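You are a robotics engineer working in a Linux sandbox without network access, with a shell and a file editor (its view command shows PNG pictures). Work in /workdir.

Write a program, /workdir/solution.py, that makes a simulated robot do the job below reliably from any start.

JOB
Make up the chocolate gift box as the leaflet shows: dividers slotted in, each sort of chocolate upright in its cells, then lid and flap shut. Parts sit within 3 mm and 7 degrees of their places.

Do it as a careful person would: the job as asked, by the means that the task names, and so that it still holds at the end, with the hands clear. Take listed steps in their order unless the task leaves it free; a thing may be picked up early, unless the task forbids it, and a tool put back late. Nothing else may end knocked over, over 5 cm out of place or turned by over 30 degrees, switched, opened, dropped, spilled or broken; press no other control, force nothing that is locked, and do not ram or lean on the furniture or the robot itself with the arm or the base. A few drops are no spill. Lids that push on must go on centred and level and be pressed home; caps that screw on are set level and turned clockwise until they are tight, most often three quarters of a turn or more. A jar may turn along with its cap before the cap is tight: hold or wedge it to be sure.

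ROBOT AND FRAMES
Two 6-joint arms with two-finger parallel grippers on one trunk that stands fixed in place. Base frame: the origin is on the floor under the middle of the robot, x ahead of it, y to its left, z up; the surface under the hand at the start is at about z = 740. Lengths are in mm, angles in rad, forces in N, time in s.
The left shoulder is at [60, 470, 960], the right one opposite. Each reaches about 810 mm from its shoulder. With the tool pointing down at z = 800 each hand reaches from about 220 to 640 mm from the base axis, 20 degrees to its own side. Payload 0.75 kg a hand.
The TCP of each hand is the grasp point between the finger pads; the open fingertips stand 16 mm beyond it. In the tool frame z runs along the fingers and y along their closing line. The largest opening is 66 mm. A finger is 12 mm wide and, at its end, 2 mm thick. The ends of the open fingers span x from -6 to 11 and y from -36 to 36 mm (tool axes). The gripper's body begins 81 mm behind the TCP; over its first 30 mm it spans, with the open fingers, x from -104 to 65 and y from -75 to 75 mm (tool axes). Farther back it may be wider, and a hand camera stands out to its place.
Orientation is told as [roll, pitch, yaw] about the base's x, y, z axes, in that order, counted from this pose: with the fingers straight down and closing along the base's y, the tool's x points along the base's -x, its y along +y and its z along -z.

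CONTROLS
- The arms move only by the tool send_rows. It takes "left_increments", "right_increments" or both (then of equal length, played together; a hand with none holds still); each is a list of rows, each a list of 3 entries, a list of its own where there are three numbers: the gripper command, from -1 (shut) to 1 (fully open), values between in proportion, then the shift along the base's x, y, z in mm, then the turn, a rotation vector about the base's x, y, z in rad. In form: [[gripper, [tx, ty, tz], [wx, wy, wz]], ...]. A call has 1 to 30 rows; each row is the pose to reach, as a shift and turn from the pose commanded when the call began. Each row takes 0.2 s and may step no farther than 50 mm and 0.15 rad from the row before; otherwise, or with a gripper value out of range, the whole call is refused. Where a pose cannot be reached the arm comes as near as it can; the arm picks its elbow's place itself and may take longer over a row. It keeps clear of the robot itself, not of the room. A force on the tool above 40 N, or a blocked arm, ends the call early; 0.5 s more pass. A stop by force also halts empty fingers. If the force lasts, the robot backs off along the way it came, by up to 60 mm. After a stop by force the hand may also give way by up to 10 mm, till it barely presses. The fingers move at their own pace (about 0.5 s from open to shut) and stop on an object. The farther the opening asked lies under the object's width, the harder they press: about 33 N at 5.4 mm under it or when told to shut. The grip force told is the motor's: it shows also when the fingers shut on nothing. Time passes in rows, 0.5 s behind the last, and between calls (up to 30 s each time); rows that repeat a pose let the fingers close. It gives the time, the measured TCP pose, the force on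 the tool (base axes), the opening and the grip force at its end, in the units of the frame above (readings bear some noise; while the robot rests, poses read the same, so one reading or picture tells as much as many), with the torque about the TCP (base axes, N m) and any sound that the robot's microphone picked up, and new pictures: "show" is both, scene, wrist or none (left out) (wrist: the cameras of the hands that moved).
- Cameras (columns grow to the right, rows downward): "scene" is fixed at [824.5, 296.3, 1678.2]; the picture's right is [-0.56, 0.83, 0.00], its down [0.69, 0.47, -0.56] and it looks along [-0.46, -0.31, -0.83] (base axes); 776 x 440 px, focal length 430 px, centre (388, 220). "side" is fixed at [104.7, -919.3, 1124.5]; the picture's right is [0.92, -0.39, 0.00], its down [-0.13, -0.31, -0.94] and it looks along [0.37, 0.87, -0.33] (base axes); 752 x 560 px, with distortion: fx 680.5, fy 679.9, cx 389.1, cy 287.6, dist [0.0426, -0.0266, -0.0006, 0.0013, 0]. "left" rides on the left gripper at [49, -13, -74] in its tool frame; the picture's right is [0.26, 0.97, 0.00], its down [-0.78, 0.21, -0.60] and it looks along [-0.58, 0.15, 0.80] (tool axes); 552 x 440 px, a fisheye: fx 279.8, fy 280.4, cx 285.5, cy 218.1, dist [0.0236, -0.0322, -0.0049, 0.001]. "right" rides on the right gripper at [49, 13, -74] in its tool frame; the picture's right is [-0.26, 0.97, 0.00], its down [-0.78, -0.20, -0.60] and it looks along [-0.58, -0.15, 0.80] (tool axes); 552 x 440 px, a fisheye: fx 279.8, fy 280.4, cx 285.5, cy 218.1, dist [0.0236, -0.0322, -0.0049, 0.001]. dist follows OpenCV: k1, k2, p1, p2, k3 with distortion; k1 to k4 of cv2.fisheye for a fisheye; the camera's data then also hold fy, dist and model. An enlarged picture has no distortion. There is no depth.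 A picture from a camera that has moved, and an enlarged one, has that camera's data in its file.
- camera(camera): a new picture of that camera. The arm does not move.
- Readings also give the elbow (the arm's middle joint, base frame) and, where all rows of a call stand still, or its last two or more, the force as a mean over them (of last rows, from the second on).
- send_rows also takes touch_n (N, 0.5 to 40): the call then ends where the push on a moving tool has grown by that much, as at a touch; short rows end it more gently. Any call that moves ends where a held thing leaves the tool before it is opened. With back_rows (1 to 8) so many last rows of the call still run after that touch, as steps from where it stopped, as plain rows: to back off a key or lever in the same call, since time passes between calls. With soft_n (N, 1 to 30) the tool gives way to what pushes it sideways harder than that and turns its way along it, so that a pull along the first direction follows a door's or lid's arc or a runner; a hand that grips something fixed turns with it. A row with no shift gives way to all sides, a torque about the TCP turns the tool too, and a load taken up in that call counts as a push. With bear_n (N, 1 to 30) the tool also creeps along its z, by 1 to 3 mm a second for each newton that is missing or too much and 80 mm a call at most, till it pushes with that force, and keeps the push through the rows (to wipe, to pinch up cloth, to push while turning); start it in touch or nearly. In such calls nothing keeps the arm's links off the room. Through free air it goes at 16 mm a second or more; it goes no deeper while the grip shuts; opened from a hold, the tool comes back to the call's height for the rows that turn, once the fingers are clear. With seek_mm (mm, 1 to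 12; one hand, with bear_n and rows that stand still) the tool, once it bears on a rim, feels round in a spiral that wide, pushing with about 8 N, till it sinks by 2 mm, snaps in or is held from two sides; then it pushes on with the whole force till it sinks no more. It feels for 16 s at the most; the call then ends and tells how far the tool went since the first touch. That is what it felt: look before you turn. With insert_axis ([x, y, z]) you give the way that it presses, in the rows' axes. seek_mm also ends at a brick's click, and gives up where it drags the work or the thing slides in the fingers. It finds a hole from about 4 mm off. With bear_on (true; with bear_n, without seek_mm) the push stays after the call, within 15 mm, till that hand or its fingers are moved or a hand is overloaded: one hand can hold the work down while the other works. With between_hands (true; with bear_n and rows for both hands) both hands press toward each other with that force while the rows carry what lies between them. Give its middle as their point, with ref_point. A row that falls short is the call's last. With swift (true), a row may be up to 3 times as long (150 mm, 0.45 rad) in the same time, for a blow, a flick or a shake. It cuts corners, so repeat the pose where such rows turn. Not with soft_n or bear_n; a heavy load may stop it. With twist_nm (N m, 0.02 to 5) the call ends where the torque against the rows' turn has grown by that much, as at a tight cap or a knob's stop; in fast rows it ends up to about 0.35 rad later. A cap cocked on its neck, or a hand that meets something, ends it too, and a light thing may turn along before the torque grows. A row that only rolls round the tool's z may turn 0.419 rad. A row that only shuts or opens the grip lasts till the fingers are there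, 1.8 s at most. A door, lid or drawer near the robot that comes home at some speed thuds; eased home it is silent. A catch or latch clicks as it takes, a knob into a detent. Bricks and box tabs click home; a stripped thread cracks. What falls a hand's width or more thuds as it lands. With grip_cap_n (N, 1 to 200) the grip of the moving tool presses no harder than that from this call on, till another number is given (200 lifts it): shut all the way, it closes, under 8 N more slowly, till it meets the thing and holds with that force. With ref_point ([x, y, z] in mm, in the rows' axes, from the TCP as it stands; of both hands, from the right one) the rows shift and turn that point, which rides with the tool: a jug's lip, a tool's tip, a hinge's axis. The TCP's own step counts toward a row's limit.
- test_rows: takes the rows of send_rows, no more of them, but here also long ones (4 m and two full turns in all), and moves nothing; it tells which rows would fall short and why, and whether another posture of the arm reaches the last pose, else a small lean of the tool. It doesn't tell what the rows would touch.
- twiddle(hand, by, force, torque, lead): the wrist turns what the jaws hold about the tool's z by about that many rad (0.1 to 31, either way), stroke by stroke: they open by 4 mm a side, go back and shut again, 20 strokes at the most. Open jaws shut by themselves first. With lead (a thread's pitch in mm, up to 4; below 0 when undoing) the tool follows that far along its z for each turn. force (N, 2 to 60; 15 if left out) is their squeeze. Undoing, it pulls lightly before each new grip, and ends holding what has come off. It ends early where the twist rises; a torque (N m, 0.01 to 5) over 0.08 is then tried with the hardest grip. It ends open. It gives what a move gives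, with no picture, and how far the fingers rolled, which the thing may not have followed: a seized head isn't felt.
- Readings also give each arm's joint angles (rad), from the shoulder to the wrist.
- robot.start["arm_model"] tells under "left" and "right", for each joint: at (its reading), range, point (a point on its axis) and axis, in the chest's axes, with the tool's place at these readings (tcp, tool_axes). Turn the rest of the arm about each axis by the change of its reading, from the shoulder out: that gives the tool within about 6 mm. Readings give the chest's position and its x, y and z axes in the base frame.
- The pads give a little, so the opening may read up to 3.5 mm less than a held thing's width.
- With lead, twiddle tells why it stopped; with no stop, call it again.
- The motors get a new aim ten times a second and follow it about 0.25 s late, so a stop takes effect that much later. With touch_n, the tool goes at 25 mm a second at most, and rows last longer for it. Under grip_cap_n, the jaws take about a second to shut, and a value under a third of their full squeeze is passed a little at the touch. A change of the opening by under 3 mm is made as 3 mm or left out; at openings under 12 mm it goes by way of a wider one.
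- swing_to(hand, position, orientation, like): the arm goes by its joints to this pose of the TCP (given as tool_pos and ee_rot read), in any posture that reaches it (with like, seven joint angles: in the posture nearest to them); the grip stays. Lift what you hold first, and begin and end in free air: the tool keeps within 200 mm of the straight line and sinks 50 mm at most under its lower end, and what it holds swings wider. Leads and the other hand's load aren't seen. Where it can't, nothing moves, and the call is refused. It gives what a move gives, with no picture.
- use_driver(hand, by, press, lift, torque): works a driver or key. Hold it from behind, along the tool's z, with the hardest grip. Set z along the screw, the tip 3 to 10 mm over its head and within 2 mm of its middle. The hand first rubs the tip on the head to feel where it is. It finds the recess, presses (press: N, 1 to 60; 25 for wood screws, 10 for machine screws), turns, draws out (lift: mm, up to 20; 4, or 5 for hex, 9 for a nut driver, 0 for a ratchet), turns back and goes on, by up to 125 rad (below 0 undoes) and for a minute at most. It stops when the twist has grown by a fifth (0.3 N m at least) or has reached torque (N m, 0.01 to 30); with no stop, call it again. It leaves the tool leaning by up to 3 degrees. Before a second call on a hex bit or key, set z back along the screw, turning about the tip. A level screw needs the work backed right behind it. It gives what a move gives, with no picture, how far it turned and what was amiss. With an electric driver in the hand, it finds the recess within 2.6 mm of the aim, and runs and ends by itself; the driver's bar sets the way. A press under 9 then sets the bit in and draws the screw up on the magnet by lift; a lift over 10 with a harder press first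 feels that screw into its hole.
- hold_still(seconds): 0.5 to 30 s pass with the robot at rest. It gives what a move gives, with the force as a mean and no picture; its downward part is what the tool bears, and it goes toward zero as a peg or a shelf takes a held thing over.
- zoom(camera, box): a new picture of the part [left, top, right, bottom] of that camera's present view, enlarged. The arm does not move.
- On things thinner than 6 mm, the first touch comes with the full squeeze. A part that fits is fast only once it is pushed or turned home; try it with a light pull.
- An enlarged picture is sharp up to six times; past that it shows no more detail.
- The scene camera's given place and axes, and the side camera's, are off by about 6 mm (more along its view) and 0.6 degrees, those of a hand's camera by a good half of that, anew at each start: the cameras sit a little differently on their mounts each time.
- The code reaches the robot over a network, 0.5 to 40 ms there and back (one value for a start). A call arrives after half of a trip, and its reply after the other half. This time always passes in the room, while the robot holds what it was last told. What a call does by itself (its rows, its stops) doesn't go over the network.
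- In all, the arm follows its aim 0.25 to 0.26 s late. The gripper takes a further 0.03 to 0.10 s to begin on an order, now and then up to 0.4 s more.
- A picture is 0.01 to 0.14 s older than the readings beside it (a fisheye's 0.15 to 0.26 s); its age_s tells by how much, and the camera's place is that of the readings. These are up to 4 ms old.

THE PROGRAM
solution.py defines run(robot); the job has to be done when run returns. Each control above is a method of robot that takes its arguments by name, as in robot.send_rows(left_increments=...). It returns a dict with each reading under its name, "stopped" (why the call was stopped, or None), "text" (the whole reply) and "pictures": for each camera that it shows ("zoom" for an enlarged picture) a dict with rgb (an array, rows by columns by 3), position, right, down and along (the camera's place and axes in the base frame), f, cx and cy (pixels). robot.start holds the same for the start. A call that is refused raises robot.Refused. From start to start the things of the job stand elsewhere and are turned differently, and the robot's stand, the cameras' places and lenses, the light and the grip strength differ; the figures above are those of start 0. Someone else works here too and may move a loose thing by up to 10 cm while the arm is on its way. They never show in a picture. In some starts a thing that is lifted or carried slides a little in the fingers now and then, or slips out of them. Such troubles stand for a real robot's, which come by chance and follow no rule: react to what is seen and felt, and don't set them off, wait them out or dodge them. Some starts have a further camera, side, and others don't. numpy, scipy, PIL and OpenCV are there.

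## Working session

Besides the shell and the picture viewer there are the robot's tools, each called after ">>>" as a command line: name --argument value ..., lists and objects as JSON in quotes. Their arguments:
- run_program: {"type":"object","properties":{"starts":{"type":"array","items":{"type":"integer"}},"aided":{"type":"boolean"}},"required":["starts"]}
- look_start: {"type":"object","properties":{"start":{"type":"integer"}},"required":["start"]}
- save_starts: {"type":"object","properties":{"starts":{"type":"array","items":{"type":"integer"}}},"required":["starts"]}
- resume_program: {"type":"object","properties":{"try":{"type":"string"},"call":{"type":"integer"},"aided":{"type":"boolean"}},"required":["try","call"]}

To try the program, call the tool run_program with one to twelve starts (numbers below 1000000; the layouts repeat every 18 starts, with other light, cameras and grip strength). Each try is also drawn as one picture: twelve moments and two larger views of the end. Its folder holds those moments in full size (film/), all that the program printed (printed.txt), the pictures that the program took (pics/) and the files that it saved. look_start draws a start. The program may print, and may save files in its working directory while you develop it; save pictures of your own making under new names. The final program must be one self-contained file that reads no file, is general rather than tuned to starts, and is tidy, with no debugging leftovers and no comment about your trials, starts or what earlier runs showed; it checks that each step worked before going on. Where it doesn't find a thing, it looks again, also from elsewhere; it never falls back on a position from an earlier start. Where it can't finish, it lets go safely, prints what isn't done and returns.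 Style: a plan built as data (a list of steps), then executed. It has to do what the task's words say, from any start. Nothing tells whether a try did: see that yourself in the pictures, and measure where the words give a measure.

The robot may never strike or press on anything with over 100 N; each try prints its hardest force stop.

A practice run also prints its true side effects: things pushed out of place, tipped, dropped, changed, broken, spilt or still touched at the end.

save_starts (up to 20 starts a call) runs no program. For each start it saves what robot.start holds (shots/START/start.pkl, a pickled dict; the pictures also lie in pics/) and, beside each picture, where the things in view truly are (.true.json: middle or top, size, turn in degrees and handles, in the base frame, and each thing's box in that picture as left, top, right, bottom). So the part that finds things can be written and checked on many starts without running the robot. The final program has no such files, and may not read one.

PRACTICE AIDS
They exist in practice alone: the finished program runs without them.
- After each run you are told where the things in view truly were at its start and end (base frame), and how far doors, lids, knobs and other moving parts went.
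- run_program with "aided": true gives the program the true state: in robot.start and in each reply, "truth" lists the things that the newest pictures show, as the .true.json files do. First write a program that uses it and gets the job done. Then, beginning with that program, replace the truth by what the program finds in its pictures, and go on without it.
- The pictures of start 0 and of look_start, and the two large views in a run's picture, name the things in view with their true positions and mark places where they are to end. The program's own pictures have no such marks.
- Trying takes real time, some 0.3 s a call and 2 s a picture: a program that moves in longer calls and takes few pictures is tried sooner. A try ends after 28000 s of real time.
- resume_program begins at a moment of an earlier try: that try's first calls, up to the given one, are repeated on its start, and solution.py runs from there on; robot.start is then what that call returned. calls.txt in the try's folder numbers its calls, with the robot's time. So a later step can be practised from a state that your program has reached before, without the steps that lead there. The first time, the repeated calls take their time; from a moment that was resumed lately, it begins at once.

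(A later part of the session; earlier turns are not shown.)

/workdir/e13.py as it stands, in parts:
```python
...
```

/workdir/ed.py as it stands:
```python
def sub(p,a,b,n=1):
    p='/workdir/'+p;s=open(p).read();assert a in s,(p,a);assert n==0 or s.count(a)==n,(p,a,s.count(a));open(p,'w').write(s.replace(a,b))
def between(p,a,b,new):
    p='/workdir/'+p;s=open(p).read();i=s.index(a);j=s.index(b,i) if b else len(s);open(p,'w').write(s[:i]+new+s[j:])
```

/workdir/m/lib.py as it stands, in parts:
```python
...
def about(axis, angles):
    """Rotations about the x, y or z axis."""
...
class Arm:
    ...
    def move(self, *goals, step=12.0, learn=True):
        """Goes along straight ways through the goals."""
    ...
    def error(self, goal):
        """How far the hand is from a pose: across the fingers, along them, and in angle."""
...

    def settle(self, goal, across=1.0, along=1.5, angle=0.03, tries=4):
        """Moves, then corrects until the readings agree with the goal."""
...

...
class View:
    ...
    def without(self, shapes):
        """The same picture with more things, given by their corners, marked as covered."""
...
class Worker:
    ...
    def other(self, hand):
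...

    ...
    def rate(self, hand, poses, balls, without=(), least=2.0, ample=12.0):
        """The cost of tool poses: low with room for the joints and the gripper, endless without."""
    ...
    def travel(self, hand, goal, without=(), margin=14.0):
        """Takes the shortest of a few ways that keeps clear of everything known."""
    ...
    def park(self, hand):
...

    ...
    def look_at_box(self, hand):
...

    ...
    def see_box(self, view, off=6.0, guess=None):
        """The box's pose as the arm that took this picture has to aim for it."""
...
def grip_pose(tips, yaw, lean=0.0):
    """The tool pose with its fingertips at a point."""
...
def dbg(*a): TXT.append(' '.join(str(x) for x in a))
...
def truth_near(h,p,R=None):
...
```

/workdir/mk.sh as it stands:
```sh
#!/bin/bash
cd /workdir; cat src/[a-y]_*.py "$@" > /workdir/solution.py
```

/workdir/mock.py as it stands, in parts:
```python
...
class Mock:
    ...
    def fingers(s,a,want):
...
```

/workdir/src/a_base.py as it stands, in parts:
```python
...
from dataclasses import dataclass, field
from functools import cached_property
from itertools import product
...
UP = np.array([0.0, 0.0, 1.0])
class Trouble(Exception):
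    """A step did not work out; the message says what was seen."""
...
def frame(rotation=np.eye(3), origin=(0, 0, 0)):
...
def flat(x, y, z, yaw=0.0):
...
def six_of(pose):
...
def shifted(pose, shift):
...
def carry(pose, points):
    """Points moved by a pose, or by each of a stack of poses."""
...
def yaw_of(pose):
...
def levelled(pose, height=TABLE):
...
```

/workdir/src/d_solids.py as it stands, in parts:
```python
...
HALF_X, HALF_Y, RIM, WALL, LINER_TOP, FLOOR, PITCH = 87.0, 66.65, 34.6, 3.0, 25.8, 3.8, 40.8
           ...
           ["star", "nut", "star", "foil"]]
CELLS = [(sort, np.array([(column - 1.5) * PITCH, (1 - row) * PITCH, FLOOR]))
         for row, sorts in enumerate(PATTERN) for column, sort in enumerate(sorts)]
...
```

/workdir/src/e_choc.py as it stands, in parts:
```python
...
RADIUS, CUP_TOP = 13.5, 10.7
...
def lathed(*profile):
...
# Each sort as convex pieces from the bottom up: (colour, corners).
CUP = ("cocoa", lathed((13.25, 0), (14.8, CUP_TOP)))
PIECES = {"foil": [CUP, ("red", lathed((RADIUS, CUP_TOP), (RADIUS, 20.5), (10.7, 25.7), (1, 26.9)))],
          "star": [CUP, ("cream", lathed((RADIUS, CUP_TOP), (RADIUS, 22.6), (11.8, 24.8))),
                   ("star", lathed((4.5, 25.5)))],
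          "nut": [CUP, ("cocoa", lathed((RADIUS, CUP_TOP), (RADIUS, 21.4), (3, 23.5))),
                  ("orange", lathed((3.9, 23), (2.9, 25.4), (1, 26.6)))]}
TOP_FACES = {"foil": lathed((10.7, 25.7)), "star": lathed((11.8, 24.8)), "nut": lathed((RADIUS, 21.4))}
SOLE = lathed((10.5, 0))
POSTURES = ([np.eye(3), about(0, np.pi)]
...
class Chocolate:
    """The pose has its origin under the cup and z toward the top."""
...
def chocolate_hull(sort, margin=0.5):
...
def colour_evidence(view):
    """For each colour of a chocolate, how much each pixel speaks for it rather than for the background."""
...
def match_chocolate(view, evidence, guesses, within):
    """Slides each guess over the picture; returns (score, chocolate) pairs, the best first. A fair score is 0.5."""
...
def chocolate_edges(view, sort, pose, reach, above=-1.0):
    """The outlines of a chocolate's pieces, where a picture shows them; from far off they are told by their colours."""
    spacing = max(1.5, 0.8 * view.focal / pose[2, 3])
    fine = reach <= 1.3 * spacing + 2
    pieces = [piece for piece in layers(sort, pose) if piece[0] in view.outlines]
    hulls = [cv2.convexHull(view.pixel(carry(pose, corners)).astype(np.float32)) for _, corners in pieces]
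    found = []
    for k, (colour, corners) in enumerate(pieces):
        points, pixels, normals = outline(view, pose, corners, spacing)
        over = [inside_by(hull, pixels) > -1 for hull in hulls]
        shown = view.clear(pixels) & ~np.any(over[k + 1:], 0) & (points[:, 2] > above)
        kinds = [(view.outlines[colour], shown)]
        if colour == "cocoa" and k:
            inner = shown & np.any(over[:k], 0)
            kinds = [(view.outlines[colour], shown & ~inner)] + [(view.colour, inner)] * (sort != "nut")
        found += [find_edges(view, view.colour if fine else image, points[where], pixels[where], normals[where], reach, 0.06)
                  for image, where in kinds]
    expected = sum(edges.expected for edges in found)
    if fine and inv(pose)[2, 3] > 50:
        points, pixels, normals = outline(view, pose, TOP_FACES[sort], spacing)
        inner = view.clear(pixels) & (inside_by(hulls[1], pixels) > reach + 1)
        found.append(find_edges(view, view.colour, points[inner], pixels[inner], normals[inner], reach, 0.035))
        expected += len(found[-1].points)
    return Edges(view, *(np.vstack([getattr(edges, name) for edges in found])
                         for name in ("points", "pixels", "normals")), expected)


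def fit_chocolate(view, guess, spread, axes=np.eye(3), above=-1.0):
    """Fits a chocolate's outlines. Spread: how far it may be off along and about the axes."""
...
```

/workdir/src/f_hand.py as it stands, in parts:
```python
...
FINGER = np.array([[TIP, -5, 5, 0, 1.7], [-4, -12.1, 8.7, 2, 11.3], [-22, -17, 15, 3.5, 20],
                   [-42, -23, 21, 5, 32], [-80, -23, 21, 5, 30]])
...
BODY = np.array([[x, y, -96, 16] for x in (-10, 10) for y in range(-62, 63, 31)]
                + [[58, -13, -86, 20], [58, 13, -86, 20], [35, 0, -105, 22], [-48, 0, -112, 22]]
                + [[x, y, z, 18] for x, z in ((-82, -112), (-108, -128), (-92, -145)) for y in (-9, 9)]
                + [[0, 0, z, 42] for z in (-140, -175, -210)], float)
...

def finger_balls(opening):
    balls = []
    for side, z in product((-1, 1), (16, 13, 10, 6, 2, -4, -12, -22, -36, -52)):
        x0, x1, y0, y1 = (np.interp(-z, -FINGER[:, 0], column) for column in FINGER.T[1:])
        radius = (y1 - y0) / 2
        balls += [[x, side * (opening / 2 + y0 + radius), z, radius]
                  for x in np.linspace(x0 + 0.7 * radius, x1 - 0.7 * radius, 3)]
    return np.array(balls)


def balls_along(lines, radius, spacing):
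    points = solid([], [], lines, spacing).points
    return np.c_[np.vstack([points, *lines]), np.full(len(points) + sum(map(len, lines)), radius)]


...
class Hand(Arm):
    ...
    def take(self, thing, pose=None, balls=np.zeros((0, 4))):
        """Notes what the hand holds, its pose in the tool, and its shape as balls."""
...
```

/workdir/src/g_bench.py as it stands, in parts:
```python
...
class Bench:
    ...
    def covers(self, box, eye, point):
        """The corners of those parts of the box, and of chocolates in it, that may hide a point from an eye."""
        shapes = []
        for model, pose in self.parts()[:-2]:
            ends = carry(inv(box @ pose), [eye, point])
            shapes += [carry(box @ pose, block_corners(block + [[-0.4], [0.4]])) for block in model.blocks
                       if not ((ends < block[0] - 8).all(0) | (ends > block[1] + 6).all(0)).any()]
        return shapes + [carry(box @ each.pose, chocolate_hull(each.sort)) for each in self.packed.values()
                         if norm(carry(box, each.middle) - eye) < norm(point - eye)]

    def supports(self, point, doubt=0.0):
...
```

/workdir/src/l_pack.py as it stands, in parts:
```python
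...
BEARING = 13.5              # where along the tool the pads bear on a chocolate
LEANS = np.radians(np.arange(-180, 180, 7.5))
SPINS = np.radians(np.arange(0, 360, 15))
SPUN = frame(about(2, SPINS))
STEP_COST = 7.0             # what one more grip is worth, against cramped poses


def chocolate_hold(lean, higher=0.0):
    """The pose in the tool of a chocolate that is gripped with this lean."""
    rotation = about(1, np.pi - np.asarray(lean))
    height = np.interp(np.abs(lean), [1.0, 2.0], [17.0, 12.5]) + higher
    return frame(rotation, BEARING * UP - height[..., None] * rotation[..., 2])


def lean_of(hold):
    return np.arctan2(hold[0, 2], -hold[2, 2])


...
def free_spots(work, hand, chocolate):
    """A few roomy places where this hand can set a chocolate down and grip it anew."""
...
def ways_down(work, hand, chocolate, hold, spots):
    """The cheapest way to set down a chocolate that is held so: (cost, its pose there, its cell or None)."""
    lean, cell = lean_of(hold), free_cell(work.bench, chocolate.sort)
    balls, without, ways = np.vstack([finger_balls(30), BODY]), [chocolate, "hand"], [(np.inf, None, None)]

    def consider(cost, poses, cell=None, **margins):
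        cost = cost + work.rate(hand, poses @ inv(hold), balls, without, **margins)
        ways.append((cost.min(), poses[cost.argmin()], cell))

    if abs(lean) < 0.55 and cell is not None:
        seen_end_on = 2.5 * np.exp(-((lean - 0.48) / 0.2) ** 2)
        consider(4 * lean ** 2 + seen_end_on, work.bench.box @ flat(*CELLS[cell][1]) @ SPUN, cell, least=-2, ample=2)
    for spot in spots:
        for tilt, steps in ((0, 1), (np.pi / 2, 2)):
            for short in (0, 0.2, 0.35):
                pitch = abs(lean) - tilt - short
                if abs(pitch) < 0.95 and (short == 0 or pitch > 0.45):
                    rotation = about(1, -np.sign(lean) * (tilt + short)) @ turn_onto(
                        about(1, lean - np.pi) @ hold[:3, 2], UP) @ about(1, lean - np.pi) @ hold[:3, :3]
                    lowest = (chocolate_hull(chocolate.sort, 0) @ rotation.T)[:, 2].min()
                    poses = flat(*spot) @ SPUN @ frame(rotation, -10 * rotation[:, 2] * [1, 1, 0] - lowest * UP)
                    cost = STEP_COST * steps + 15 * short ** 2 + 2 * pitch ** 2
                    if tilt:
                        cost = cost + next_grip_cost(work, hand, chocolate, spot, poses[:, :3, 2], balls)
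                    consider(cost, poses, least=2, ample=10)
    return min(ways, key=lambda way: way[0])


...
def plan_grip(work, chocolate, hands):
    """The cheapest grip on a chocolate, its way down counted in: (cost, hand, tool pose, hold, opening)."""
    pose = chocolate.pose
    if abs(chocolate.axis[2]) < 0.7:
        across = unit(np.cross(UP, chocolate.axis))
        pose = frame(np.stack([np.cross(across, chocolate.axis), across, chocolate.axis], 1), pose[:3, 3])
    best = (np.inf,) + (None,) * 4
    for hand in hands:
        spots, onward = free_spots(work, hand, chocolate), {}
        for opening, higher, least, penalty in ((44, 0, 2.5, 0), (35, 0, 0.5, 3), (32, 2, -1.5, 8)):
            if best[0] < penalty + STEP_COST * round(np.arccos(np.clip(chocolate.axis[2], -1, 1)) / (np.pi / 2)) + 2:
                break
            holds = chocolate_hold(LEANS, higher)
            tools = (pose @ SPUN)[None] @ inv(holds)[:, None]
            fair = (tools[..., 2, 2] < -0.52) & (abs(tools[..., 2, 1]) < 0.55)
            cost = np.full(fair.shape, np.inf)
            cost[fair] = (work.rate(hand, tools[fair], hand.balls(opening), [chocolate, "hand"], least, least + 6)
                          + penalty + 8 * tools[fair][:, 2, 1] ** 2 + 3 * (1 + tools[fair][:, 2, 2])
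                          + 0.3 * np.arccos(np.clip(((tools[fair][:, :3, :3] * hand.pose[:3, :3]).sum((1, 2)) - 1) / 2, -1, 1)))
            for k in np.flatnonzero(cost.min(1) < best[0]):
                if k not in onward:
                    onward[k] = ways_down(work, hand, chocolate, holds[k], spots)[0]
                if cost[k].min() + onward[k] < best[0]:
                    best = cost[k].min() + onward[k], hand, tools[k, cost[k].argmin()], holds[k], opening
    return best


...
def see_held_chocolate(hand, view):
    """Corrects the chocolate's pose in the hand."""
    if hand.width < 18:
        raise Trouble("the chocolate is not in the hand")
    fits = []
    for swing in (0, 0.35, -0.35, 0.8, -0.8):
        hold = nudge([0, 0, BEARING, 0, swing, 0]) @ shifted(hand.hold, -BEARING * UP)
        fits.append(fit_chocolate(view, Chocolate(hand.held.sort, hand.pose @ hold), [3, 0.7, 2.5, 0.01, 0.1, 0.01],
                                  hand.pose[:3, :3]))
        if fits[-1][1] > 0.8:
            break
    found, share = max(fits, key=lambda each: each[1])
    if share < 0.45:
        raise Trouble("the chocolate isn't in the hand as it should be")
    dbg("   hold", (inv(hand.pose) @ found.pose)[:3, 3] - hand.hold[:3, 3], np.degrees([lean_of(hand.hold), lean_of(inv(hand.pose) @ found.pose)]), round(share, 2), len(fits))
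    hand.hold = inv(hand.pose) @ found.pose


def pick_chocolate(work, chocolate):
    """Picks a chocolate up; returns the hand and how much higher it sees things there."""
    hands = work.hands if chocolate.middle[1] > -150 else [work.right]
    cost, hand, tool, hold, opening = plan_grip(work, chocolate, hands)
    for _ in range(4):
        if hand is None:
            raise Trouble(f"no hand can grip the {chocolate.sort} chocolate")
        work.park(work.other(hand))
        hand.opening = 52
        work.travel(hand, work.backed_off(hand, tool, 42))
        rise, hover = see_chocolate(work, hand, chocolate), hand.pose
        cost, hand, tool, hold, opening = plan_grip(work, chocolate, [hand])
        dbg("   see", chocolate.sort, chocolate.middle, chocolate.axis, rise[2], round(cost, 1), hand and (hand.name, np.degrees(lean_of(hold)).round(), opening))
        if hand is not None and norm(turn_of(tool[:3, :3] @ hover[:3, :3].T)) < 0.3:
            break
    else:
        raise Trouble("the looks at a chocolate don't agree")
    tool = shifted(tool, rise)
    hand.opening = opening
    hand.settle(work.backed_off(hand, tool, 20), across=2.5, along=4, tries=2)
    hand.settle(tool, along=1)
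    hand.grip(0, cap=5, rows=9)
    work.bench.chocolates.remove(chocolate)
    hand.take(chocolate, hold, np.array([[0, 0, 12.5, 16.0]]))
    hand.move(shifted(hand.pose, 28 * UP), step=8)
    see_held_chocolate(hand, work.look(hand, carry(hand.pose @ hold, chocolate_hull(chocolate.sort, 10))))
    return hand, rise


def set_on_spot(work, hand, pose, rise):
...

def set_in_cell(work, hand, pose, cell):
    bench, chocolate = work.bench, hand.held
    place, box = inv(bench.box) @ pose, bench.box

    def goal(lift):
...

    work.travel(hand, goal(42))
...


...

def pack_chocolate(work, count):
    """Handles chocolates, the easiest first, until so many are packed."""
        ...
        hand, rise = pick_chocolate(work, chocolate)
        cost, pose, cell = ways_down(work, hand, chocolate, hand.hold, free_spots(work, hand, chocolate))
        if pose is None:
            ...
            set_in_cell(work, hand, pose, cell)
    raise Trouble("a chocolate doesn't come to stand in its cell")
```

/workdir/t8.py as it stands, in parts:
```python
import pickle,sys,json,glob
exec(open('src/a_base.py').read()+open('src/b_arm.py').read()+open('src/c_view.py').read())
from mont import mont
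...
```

View /workdir/v/a.png

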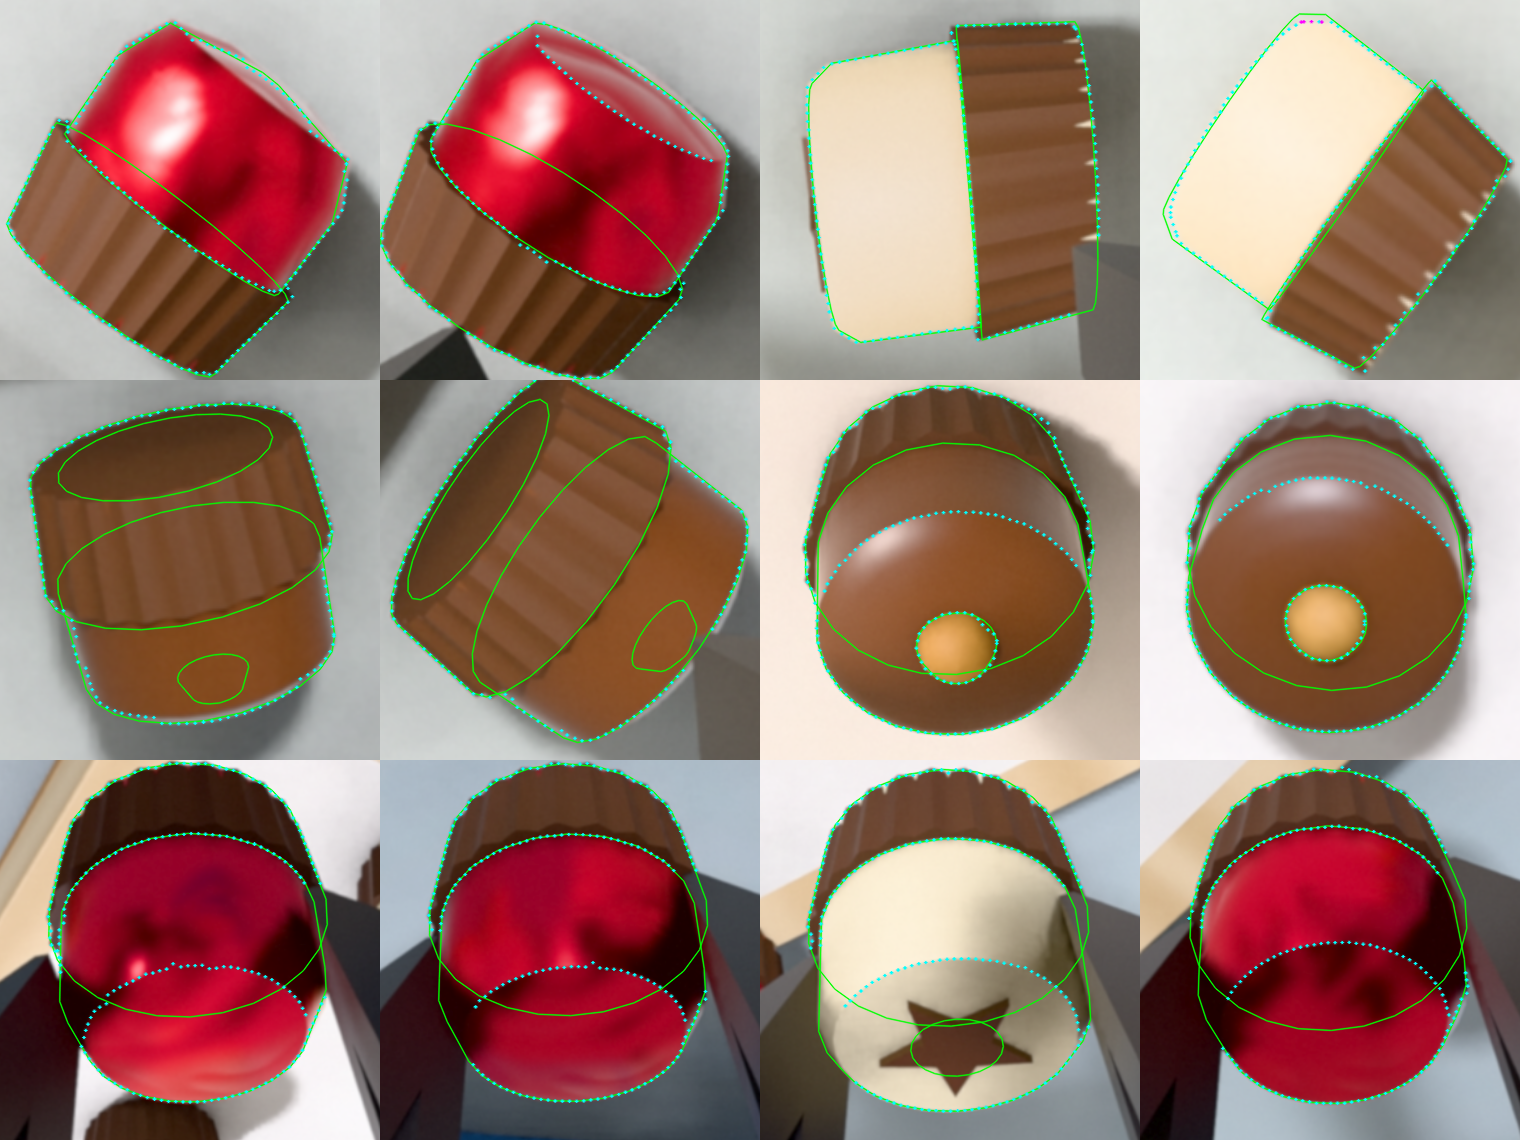

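```bash
cd /workdir
python3 - <<'E'
from ed import *
between('src/e_choc.py','CUP = ("cocoa"','SOLE =','''CUP = ("cocoa", lathed((13.25, 0), (14.8, CUP_TOP)))
SHOULDERS = {"foil": (11.05, 25.15), "star": (11.95, 24.65), "nut": (RADIUS, 21.65)}     # the rims of the top faces
PIECES = {"foil": [CUP, ("red", lathed((RADIUS, CUP_TOP), (RADIUS, 19.9), SHOULDERS["foil"], (1, 26.9)))],
          "star": [CUP, ("cream", lathed((RADIUS, CUP_TOP), (RADIUS, 22.6), SHOULDERS["star"])),
                   ("star", lathed((4.5, 25.5)))],
          "nut": [CUP, ("cocoa", lathed((RADIUS, CUP_TOP), SHOULDERS["nut"], (3, 23.5))),
                  ("orange", lathed((3.9, 23.8), (2.9, 26), (1, 27)))]}
''')
sub('src/e_choc.py','TOP_FACES[sort]','lathed(SHOULDERS[sort])')
between('src/f_hand.py','def finger_balls','def balls_along','''def finger_balls(opening):
    """The fingers as points on the outer edges of their ends, and as balls farther back."""
    balls = []
    for side, z in product((-1, 1), (*range(16, 1, -1), -1, -6, -13, -22, -36, -52)):
        x0, x1, y0, y1 = (np.interp(-z, -FINGER[:, 0], column) for column in FINGER.T[1:])
        radius = (y1 - y0) / 2 * (z < 0)
        balls += [[x, side * (opening / 2 + y1 - radius), z, radius]
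                  for x in np.linspace(x0 + 0.7 * radius, x1 - 0.7 * radius, 3 if z < 0 or z % 3 == 1 else 2)]
    return np.array(balls)


''')
sub('src/f_hand.py','def finger_balls','@lru_cache(64)\ndef finger_balls')
sub('src/a_base.py','import cached_property','import cached_property, lru_cache')
sub('src/d_solids.py','np.array([(column - 1.5) * PITCH, (1 - row) * PITCH, FLOOR])','np.array([(column - 1.5) * 41, (1 - row) * 41, FLOOR])')
p='src/l_pack.py'
between(p,'def chocolate_hold','def lean_of','''def chocolate_hold(lean, shallower=0.0):
    """The pose in the tool of a chocolate that is gripped with this lean."""
    rotation = about(1, np.pi - np.asarray(lean))
    height = np.interp(np.abs(lean), [0.4, 1.0, 2.0], [19.0, 17.0, 12.5])
    return frame(rotation, (BEARING + shallower) * UP - height[..., None] * rotation[..., 2])


def gripper_balls(opening):
    """The gripper, with a margin round its body."""
    return np.vstack([finger_balls(opening), BODY + [0, 0, 0, 3]])


''')
sub(p,'np.vstack([finger_balls(30), BODY]), [chocolate','gripper_balls(30), [chocolate')
sub(p,'''        consider(4 * lean ** 2 + seen_end_on, work.bench.box @ flat(*CELLS[cell][1]) @ SPUN, cell, least=-2, ample=2)
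''','''        drops = np.repeat(DROPS, len(SPINS))
        poses = shifted(np.tile(work.bench.box @ flat(*CELLS[cell][1]) @ SPUN, (len(DROPS), 1, 1)), np.outer(drops, UP))
        consider(4 * lean ** 2 + seen_end_on + 0.3 * drops, poses, cell, least=0.6, ample=3)
''')
sub(p,'STEP_COST =','DROPS = (2, 3.5, 5, 6.5, 8)  # how far over a cell\'s floor the fingers may let go, for want of room to open in it\nSTEP_COST =')
sub(p,'for opening, higher, least, penalty in ((44, 0, 2.5, 0), (35, 0, 0.5, 3), (32, 2, -1.5, 8)):','for opening, shallower, least, penalty in ((44, 0, 2.5, 0), (35, 0, 1, 3), (31, 1.5, 0, 8)):')
sub(p,'chocolate_hold(LEANS, higher)','chocolate_hold(LEANS, shallower)')
sub(p,'hand.balls(opening), [chocolate, "hand"], least','gripper_balls(opening), [chocolate, "hand"], least')
sub(p,'[3, 0.7, 2.5, 0.01, 0.1, 0.01]','[3, 0.7, 2.5, 0.01, 0.07, 0.01]')
between(p,'def set_in_cell','def pack_chocolate','''def release_in_cell(work, hand):
    """Opens the fingers a little and lifts them. If they wedge between the dividers, they try higher up."""
    for _ in range(3):
        width = hand.width
        hand.grip(width + 3.6, rows=6)
        if hand.width > width + 2.6:
            break
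        hand.grip(width - 2, rows=6)
        hand.settle(shifted(hand.pose, 3 * UP), along=1)
    hand.take(None)
    hand.move(shifted(hand.pose, 12 * UP), step=6)
    hand.opening = 50
    hand.move(shifted(hand.pose, 34 * UP))


def set_in_cell(work, hand, pose):
    """Sets the held chocolate into a cell, unless it turns out to have moved in the fingers."""
    place, box, planned = inv(work.bench.box) @ pose, work.bench.box, hand.hold

    def goal(lift):
        return box @ shifted(place, lift * UP) @ inv(hand.hold)

    work.travel(hand, goal(38))
    for _ in range(3):
        view = work.look_at_box(hand)
        box = work.see_box(view)
        see_held_chocolate(hand, view)
        if norm(six_of(inv(planned) @ hand.hold) * [1, 1, 1, 10, 10, 0]) > 2.5:
            return
        far = hand.error(goal(38))[0]
        hand.settle(goal(30), across=2, along=3, tries=3)
        if far < 14:
            break
    hand.move(goal(3), step=8)
    hand.settle(goal(0), across=0.7, along=1, tries=6)
    dbg("   cell", six_of(inv(box @ levelled(place, FLOOR)) @ hand.pose @ hand.hold) * [1, 1, 1, 57, 57, 57], hand.width, 'yaw', round(np.degrees(yaw_of(place))))
    release_in_cell(work, hand)


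def see_in_cell(work, view, box, sort, cell):
    """How far a chocolate of this sort stands from the middle of a cell; None if it isn't seen upright there."""
    place = CELLS[cell][1]
    guess = Chocolate(sort, box @ flat(*place))
    view = view.without(work.bench.covers(box, view.pose[:3, 3], guess.middle))
    score, guess = match_chocolate(view, colour_evidence(view), [guess], 6)[0]
    found, share = fit_chocolate(view, guess, [3, 3, 0.1, 0.002, 0.002, 0.001], box[:3, :3], above=CUP_TOP + 1)
    offset = carry(inv(box), found.pose[:3, 3])[:2] - place[:2]
    dbg("   placed", cell, sort, offset, round(share, 2), round(score, 2), truth_near(work.left, found.middle))
    return offset if share > 0.55 and abs(offset).max() < 7 else None


def check_cell(work, hand, sort, cell):
    view = work.look_at_box(hand)
    box = work.see_box(view.without([carry(work.bench.box @ flat(*CELLS[cell][1]), chocolate_hull(sort, 4))]))
    return see_in_cell(work, view, box, sort, cell)


def pinch_to_middle(work, cell, offset, hands):
    """Shuts the fingertips on a chocolate's shoulders, round the middle of its cell; returns the hand."""
    bench, options = work.bench, []
    for hand, spin in product(hands, SPINS):
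        along, across = about(2, -spin)[:2, :2] @ offset
        opening = round(2 * (RADIUS + abs(across)) + 1.5)
        grips = np.array([grip_pose(CELLS[cell][1] + 20.3 * UP, spin, lean) for lean in (0, -0.15, 0.15, -0.3, 0.3)])
        cost = work.rate(hand, bench.box @ grips, gripper_balls(opening), [bench.packed[cell], "hand"], least=0, ample=2)
        options.append((cost.min() + 2 * along ** 2 + 0.3 * hands.index(hand), hand, grips[cost.argmin()], opening))
    cost, hand, grip, opening = min(options, key=lambda option: option[0])
    if not np.isfinite(cost):
        raise Trouble("the fingers have no room to centre a chocolate")
    work.park(work.other(hand))
    hand.opening = opening
    work.travel(hand, shifted(bench.box @ grip, 34 * UP))
    goal = work.see_box(work.look_at_box(hand)) @ grip
    hand.settle(shifted(goal, 9 * UP), across=0.8, along=2)
    hand.settle(goal, across=0.7, along=0.8)
    hand.grip(2 * RADIUS - 1.5, cap=5, rows=7)
    release_in_cell(work, hand)
    return hand


def settle_cell(work, hand, sort, cell, offset):
    """Notes a chocolate as packed, and centres it where it stands too far out."""
    bench = work.bench
    for attempt in range(5):
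        if offset is None:
            bench.packed.pop(cell, None)
            raise Trouble(f"the {sort} chocolate doesn't stand in its cell")
        bench.packed[cell] = Chocolate(sort, flat(*CELLS[cell][1] + np.r_[offset, 0]))
        if norm(offset) < 1.8 + 0.2 * attempt:
            return
        hand = pinch_to_middle(work, cell, offset, [hand, work.other(hand)])
        offset = check_cell(work, hand, sort, cell)
    raise Trouble(f"the {sort} chocolate can't be centred")


''')
between(p,'        cost, pose, cell = ways_down(work, hand, chocolate, hand.hold','    raise Trouble("a chocolate doesn\'t come','''        for _ in range(4):
            cost, pose, cell = ways_down(work, hand, chocolate, hand.hold, free_spots(work, hand, chocolate))
            if pose is None:
                raise Trouble("there is no place to set the chocolate down")
            if cell is None:
                set_on_spot(work, hand, pose, rise)
            else:
                set_in_cell(work, hand, pose)
            if hand.held is None:
                break
        else:
            raise Trouble("the chocolate keeps sliding in the fingers")
        if cell is not None:
            settle_cell(work, hand, chocolate.sort, cell, check_cell(work, hand, chocolate.sort, cell))
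''')
sub('src/g_bench.py','''                         if norm(carry(box, each.middle) - eye) < norm(point - eye)]''','''                         if norm(carry(box, each.middle) - eye) < norm(point - eye)
                         and norm(carry(box, each.middle) - point) > 15]''')
E
grep -n "hold\b" mock.py | head; sed -n 1,200p mock.py
```

```text
"""Offline stand-in for smoke tests: python3 mock.py seed [save]  (runs solution.py)"""
import sys,os,pickle,time,numpy as np,cv2
G={};exec(compile(open('/workdir/solution.py').read(),'solution.py','exec'),G);globals().update({k:v for k,v in G.items() if not k.startswith('__')})
S0=pickle.load(open('/workdir/shots/0/start.pkl','rb'))
COL=dict(table=(140,160,172),white=(215,213,210),wood=(205,170,115),gold=(135,112,22),grey=(160,152,135),blue=(12,80,150),cup=(62,32,20),nut=(95,48,28),star=(215,205,170),foil=(150,12,28),black=(28,28,30),kernel=(170,110,45))
class Mock:
    class Refused(Exception): pass
    def __init__(s,seed,save=None,slips=0):
        s.rs=rs=np.random.RandomState(seed);s.t=0;s.save=save;s.n=0;s.slips=slips;s.worst={};s.heard=[]
        y=rs.uniform(0,1)**2*160
        s.tray=flat(rs.uniform(400,480),y-rs.uniform(275,320),755,rs.uniform(-.06,.06));s.rack=flat(rs.uniform(400,500),y+rs.uniform(275,320),755,rs.uniform(-.25,.25))
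        s.box=flat(rs.uniform(370,510),y+10,740,rs.uniform(-3.14,3.14));s.lid=2.09;s.flap=0
        s.div=[Divider(k,s.rack@flat(x*42,0,0,np.pi/2)) for k,x in zip(['short']*3+['long']*2,range(-2,3))]
        s.choc=[]
        for k in range(12):
            sort=['foil','star','nut'][k%3]
            while 1:
                on=k<6 and rs.rand()<.95
                p=rs.uniform(-1,1,2)*([90,115] if on else [175,210])
                if not on and (abs(p)<[128,153]).all(): continue
                P=carry(s.tray,[*p,0]);b=abs(carry(inv(s.box),P)[:2])
                if (b<[106,86]).all() or P[0]<235 or any(norm(c.middle[:2]-P[:2])<48 for c in s.choc): continue
                break
            c=Chocolate(sort,nudge([0,0,0,0,0,rs.uniform(-3,3)])@nudge([0,0,0,0 if on else rs.choice([0,1.57,1.57,3.14]),0,0]));c.pose[:3,3]+=[P[0],P[1],800]-c.middle;s.rest(c);s.choc.append(c)
        s.A={}
        for h in('left','right'):
            a=Arm(type('R',(),dict(start=S0)),h);a.bias=rs.randn(6)*.018;a.mount=inv(a.read)@camera_pose(S0['pictures'][h]);a.lens=shifted(a.mount,rs.randn(3)*2.8)@nudge([0,0,0,*rs.randn(3)*.003]);a.held=None;a.w=66.;s.A[h]=a
        s.start=dict(S0)
    def support(s,p):
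        if (abs(carry(inv(s.box),p)[:2])<[84,63]).all(): return 743.8
        return 755 if any((abs(carry(inv(b),p)[:2])<[110,135]).all() for b in(s.tray,s.rack)) else 740
    def rest(s,c):
        a=c.pose[:3,2];m=c.middle;to=UP if a[2]>.7 else -UP if a[2]<-.7 else unit(a*[1,1,0])
        c.pose=frame(turn_onto(a,to)@c.pose[:3,:3]);z=s.support(m)+(HEIGHT[c.sort]/2 if abs(to[2])>.5 else 13.3)
        c.pose[:3,3]+=[m[0],m[1],z]-c.middle;return m[2]-z
    def reply(s,**k):
        r=dict(time=round(s.t,1),stopped=None,text='\n'.join('heard: '+h for h in s.heard),pictures={},**k);s.heard=[]
        for h,a in s.A.items():
            p=forward(a.shoulder,a.joints);r[h+'_tool_pos']=(p[:3,3]+s.rs.randn(3)*.1).round(1).tolist();r[h+'_ee_rot']=Rotation.from_matrix(p[:3,:3]@tool_turn(0)).as_euler('xyz').round(3).tolist();r[h+'_width']=round(a.w,1);r[h+'_joint angles']=[0]*7;r[h+'_gripper_force']=5.*(a.held is not None);r[h+'_wrist_force']=[0,0,0]
        return r
    def getp(s,o): return s.box if o=='box' else o.pose
    def setp(s,o,p):
        if o=='box':
            D=p@inv(s.box)
            for q in s.div+s.choc:
                if (abs(carry(inv(s.box),q.pose[:3,3])-[0,0,15])<[84,63,20]).all(): q.pose=D@q.pose
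            s.box=p
        else: o.pose=p
    def drop(s,a,why=''):
        o=a.held;a.held=None
        if o=='box': h=s.box[2,3]-740;s.setp(o,levelled(s.box))
        elif o in s.choc: h=s.rest(o)
        else:
            h=o.pose[2,3]-s.support(o.pose[:3,3]);rel=inv(s.box)@o.pose
            for k,p in SLOTS:
                e=carry(inv(p)@rel,[[x*DIVIDER_HALF[k],0,0] for x in(-1,1)])
                if k==o.kind and abs(e[:,1]).max()<2 and abs(e[:,0].sum())<4 and e[:,2].max()<15: o.pose=s.box@p;break
            else:
                if h<8 and o.pose[2,2]>.9 and s.support(o.pose[:3,3])==755: o.pose=levelled(o.pose,755)
                else:
                    z=s.support(o.pose[:3,3]);o.pose=levelled(o.pose,{743.8:775.5,755:761.5}.get(z,741.5))@nudge([0,11,0,np.pi/2,0,0]);why+=' divider fell flat'
        if why or abs(h)>4: print('  [mock] released',getattr(o,'sort',getattr(o,'kind',o)),'from',round(h,1),why)
    def fingers(s,a,want):
        T=a.pose
        if a.held is not None:
            if want>a.w+1: s.drop(a);a.w=want
            return
        if want<a.w:
            for o in s.choc+s.div+['box']:
                rel=inv(T)@s.getp(o)
                if o=='box': P=np.array([[x,y,z] for x,y in solid([],[],[loop(84,63.5,0)],3).points[:,:2] for z in(22,28,33)])
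                elif o in s.choc: P=np.array([[12.3*np.cos(t),12.3*np.sin(t),z] for t in np.arange(0,6.28,.1) for z in np.linspace(0,HEIGHT[o.sort],9)])
                else: P=np.array([[x,y,z] for x in np.arange(-DIVIDER_HALF[o.kind],DIVIDER_HALF[o.kind],2) for y in(-1.5,1.5) for z in np.linspace(0,22,9)])
                Q=carry(rel,P);Q=Q[(abs(Q[:,0])<5)&(Q[:,2]<16)&(Q[:,2]>-10)&(abs(Q[:,1])<a.w/2+1)]
                if len(Q)>2:
                    w=np.ptp(Q[:,1])+(4 if o=='box' else 0)
                    if w>want:
                        a.w=w;a.held=o
                        for b in s.A.values():
                            if b is not a and b.held is o: b.held=None;b.w=b.w
                        if o in s.div:
                            n=rel[:3,1] if abs(rel[1,1])>.7 else rel[:3,2];R=turn_onto(n*np.sign(n[1]),[0,1,0]);c=Q.mean(0);rel=frame(R,c-R@c)@rel
                        a.rel=shifted(rel,[0,-(Q[:,1].max()+Q[:,1].min())/2,0]);s.setp(o,T@a.rel);return
        a.w=max(want,.2)
    def goto(s,a,pose):
        q=inverse(a.shoulder,pose)
        if norm(forward(a.shoulder,q)[:3,3]-pose[:3,3])>1 or q[1]>1.24 or q[4]>2.2 or abs(q[5])>3.06: return False
        if abs(q-a.joints).max()>.7: print('  [mock] joint jump',q-a.joints)
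        band=np.array([6,12,9,4,4,7])*1e-3;q=q+np.array([0,13,9,0,0,0])*1e-3
        new=np.clip(a.joints,q-band,q+band);a.joints=new+(new!=a.joints)*s.rs.randn(6)*.0006;a.command=pose
        if a.held is not None:
            s.setp(a.held,a.pose@a.rel)
            if a.held!='box' and s.rs.rand()<s.slips and a.pose[2,3]>800:
                if s.rs.rand()<.5: s.drop(a,'SLIP');a.w=.2 if a.opening<10 else a.opening
                else: a.rel=nudge([s.rs.randn()*2,0,abs(s.rs.randn())*2,0,s.rs.randn()*.07,0])@a.rel;print('  [mock] slid')
        tip=carry(inv(s.box)@a.pose,[0,0,16]);d=tip[1:]-[66.8,35];ang=np.arctan2(d[1],-d[0])%6.283
        if s.lid>0 and abs(tip[0])<90 and 60<norm(d)<165 and s.lid-.1<ang<s.lid+.08: s.lid=min(s.lid,ang-.1);s.lid*=s.lid>.85
        d=tip[1:]-[-66.8,36];ang=np.arctan2(-d[1],-d[0])
        if s.lid==0 and s.flap<1.5 and abs(tip[0])<86 and norm(d)<36 and 0<ang<1.7:
            s.flap=max(s.flap,ang+.15)
            if s.flap>1.3: s.flap=1.57;s.heard.append('click')
        b=Bench(s.box,s.lid,s.flap,[],[o for o in s.div],s.choc,{},[(s.tray,(110,135)),(s.rack,(110,135))])
        g=clearance(b.obstacles([x.held for x in s.A.values()]),a.pose[None],np.vstack([finger_balls(a.w),BODY]))[0]
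        if g<-1.5:
            f=sys._getframe(1);n=[]
            while f: n.append(f.f_code.co_name);f=f.f_back
            k='<'.join(x for x in n if x not in('send_rows','call','play','follow','<module>'))[:70];s.worst[k]=round(min(s.worst.get(k,0),g),1)
        return True
    def send_rows(s,left_increments=None,right_increments=None,**k):
        h='left' if left_increments else 'right';rows=left_increments or right_increments;a=s.A[h];c=a.command;assert 1<=len(rows)<=30;pv=[0,np.zeros(3),np.zeros(3)];s.n+=1
        for r in rows:
            if norm(np.subtract(r[1],pv[1]))>50 or norm(turn_of(turn(r[2])@turn(pv[2]).T))>.15 or abs(r[0])>1: raise s.Refused('row')
            pv=r;s.t+=.2;a.opening=(r[0]+1)*33
            if not s.goto(a,frame(turn(r[2])@c[:3,:3],c[:3,3]+r[1])): print('  [mock] out of reach');return dict(s.reply(),text='hand out of reach')
            s.fingers(a,a.opening)
        s.t+=.5;return s.reply()
    def hold_still(s,seconds): s.t+=seconds;return s.reply()
    def swing_to(s,hand,position,orientation,like=None):
        assert s.goto(s.A[hand],frame(Rotation.from_euler('xyz',orientation).as_matrix()@tool_turn(0),position));return s.reply()
    def zoom(s,camera,box):
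        a=s.A[camera];assert 0<=box[0]<box[2]<=552 and 0<=box[1]<box[3]<=440,box
        U=(np.array(list(product(box[::2],box[1::2])))-[285.5,218.1])/280;r=norm(U,axis=1,keepdims=True)+1e-9;U=U/r*np.tan(r);f=552/np.ptp(U,axis=0).max();c=276-f*(U.max(0)+U.min(0))/2
        cam=a.pose@a.lens;N=552;uv=np.stack(np.meshgrid(np.arange(N),np.arange(N)),-1);D=np.concatenate([(uv-c)/f,np.ones((N,N,1))],-1).astype(np.float32)
        Z=np.full((N,N),1e9,np.float32);I=np.full((N,N,3),200,np.float32)
        def prim(pose,blk,cols,rnd=False):
            blk=np.array(blk,np.float32);M=inv(cam)@pose;X=carry(M,block_corners(blk))
            if X[:,2].max()<1: return
            if X[:,2].min()>1: u=X[:,:2]/X[:,2:]*f+c;lo=np.clip(u.min(0),0,N).astype(int);hi=np.clip(u.max(0)+2,0,N).astype(int)
            else: lo,hi=(0,0),(N,N)
            w=np.s_[lo[1]:hi[1],lo[0]:hi[0]];d=D[w]@M[:3,:3].astype(np.float32);o=inv(M)[:3,3].astype(np.float32)
            if d.size==0: return
            with np.errstate(all='ignore'):
                t0=(blk[0]-o)/d;t1=(blk[1]-o)/d;en=np.minimum(t0,t1);ex=np.maximum(t0,t1)
                if rnd:
                    A=(d[...,:2]**2).sum(-1);B=d[...,:2]@o[:2];q=np.sqrt(B*B-A*(o[:2]@o[:2]-blk[1,0]**2));en[...,0]=en[...,1]=(-B-q)/A;ex[...,0]=ex[...,1]=(-B+q)/A
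                t=np.maximum(np.maximum(en[...,0],en[...,1]),en[...,2]);ok=(t<=np.minimum(np.minimum(ex[...,0],ex[...,1]),ex[...,2]))&(t>0)&(t<Z[w])
            cols=[cols]*3 if isinstance(cols,str) else cols
            Z[w][ok]=t[ok];I[w][ok]=(np.array([COL[k] for k in cols])*[[.8],[.85],[1]])[en[ok].argmax(-1)]
        E=np.eye(4);prim(E,[[170,-520,700],[900,700,740]],'table');prim(E,[[-200,-700,790],[192,700,833]],'black')
        for b in(s.tray,s.rack): prim(b,[[-110,-135,-15],[110,135,0]],'wood')
        prim(s.tray,[[-100,-125,-1],[100,125,.1]],'white');prim(nudge([660,100,740,0,.5,0]),[[0,-210,0],[2,210,300]],'white')
        for x in range(-2,3):
            for dx in(-4.5,4.5): prim(s.rack@flat(x*42+dx,0,0),[[-2.5,-40,0],[2.5,40,5]],'wood')
        for m,p in [(BOX,s.box),(LID,s.box@lid_pose(s.lid)),(FLAP,s.box@flap_pose(s.lid,s.flap))]+[(DIVIDERS[d.kind],d.pose) for d in s.div]:
            for b,t in zip(m.blocks,m.tones): prim(p,b,[{1:'blue',-1:'gold',0:'grey' if -1 in t else 'white'}[k] for k in t])
        for o in s.choc:
            H=HEIGHT[o.sort]
            for r,z0,z1,k in [(12.3,0,3.5,'cup'),(12.8,3.5,7,'cup'),(13.3,7,10.5,'cup')]+([(12.25,10.5,19.5,'nut'),(9,19.5,21,'nut'),(3.3,21,24,'kernel')] if o.sort=='nut' else [(12.25,10.5,H-2,o.sort),(11.3,H-2,H,o.sort)])+[(5,H,H+.1,'cup')]*(o.sort=='star'): prim(o.pose,[[-r,-r,z0],[r,r,z1]],k,True)
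        for b in s.A.values():
            if b is not a:
                for blk in BODY_BLOCKS: prim(b.pose,blk,'black')
            for side in(-1,1):
                for k in range(4):
                    X=carry(inv(cam)@b.pose,finger_corners(side,b.w,FINGER[k:k+2]))
                    if X[:,2].min()<2 and b is not a: continue
                    m=np.zeros((N,N),np.uint8);cv2.fillConvexPoly(m,cv2.convexHull(((X[:,:2]/np.maximum(X[:,2:],2)*f+c)*8).clip(-1e5,1e5).astype(np.int32)),1,shift=3);I[(m>0)&(Z>X[:,2].mean()-8)]=COL['black']
        rgb=np.clip(cv2.GaussianBlur(I,(0,0),.7)+s.rs.randn(N,N,1)*1.5,0,255).astype(np.uint8);s.n+=1
        if s.save: cv2.imwrite(f'{s.save}/{s.n:03d}_zoom.png',rgb[:,:,::-1])
        g=forward(a.shoulder,a.joints)@a.mount
        return dict(time=round(s.t,1),text='',stopped=None,pictures=dict(zoom=dict(rgb=rgb,f=f,cx=c[0],cy=c[1],position=g[:3,3],right=g[:3,0],down=g[:3,1],along=g[:3,2])))
    def report(s):
        L=[carry(inv(s.box),c.middle) for c in s.choc];e=[norm(wrap(p[:2]-[20.5,0],41)) for p,c in zip(L,s.choc) if abs(p[0])<84 and abs(p[1])<63 and c.pose[2,2]>.99]
        print('[mock] t',round(s.t),'calls',s.n,'box',s.box[:2,3].round(),round(np.degrees(yaw_of(s.box))),'seated',sum(any(k==d.kind and norm((s.box@p-d.pose)[:3,3])<.5 for k,p in SLOTS) for d in s.div),'chocs',len(e),round(max(e+[0]),1),'lid',round(s.lid,2),round(s.flap,2),'hits',s.worst)
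if __name__=='__main__':
    os.makedirs('/workdir/m/pics',exist_ok=True);os.chdir('/workdir/m');os.system('rm -f pics/*')
    for seed in sys.argv[1].split(','):
        t=time.time();m=Mock(int(seed),'pics' if ',' not in sys.argv[1] else None,float(sys.argv[2]) if len(sys.argv)>2 else 0);G['MOCK']=m
        print('--- seed',seed,'box',m.box[:2,3].round(),round(np.degrees(yaw_of(m.box))));G['run'](m);m.report();print('real',round(time.time()-t))
```

```bash
cd /workdir && python3 - <<'E'
from ed import *
sub('mock.py',"[(12.3,0,3.5,'cup'),(12.8,3.5,7,'cup'),(13.3,7,10.5,'cup')]+([(12.25,10.5,19.5,'nut'),(9,19.5,21,'nut'),(3.3,21,24,'kernel')] if o.sort=='nut' else [(12.25,10.5,H-2,o.sort),(11.3,H-2,H,o.sort)])","[(13.3,0,3.5,'cup'),(14,3.5,7,'cup'),(14.7,7,10.6,'cup')]+([(13.5,10.5,21.6,'nut'),(3.6,21,26,'kernel')] if o.sort=='nut' else [(13.5,10.5,20 if H>26 else 22.6,o.sort),(11.1 if H>26 else 12,19,25,o.sort)])")
sub('mock.py',"[[12.3*np.cos(t),12.3*np.sin(t),z]","[[13.1*np.cos(t),13.1*np.sin(t),z]")
sub('mock.py',"else 13.3)","else 13.5)")
sub('mock.py',"if why or abs(h)>4:","if why or abs(h)>8.5:")
E
echo "STOP='choc12'" > r.py; ./mk.sh dev.py e13.py r.py; (python3 mock.py 1 > m/o1.txt 2>&1; cp m/dbg.txt m/d1.txt) ; cat m/o1.txt | cut -c1-600; grep -v "settle\|grip \|shares\|miss" m/d1.txt | tail -40
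```

```text
--- seed 1 box [418.  38.] -37
near the fingers missed the box's wall ['draw_box_near', 'carry_box']
[mock] t 118 calls 53 box [418.  38.] -37 seated 0 chocs 0 0 lid 2.09 0 hits {}
real 12
== cal call 30 pic 11 t 64.7 real 4 cpu 4
2 ['long', 'long', 'short', 'short', 'short'] 12
== survey call 48 pic 19 t 98.7 real 11 cpu 12
```

```bash
cd /workdir && tail -5 m/d1.txt; grep -n "WALL_GRIPS" -A2 src/j_box.py | head -5
```

```text
== survey call 48 pic 19 t 98.7 real 11 cpu 12
      grip left 26.0 26.0 0.0 [300.2 479.7 940.7] call 50
      settle left 1 [0.4 0.  1.6] call 53
      settle left 1 [0.6 0.5 2.8] call 54
      grip left 0.0 4.0 5.0 [352.5  92.2 775.7] call 55
12:WALL_GRIPS = [grip_pose(tips, yaw + flip, lean)
13-              for tips, yaw in (([-83.7, 3, 20], np.pi / 2), ([83.7, 3, 20], np.pi / 2), ([12, -63.5, 20], 0))
14-              for flip in (0, np.pi) for lean in (0, -0.3, 0.3)]
--
60:              + 3 * abs(grip[1, 3] < -40) + 10 * (1 + grip[2, 2]), hand, grip) for hand in work.hands for grip in WALL_GRIPS]
```

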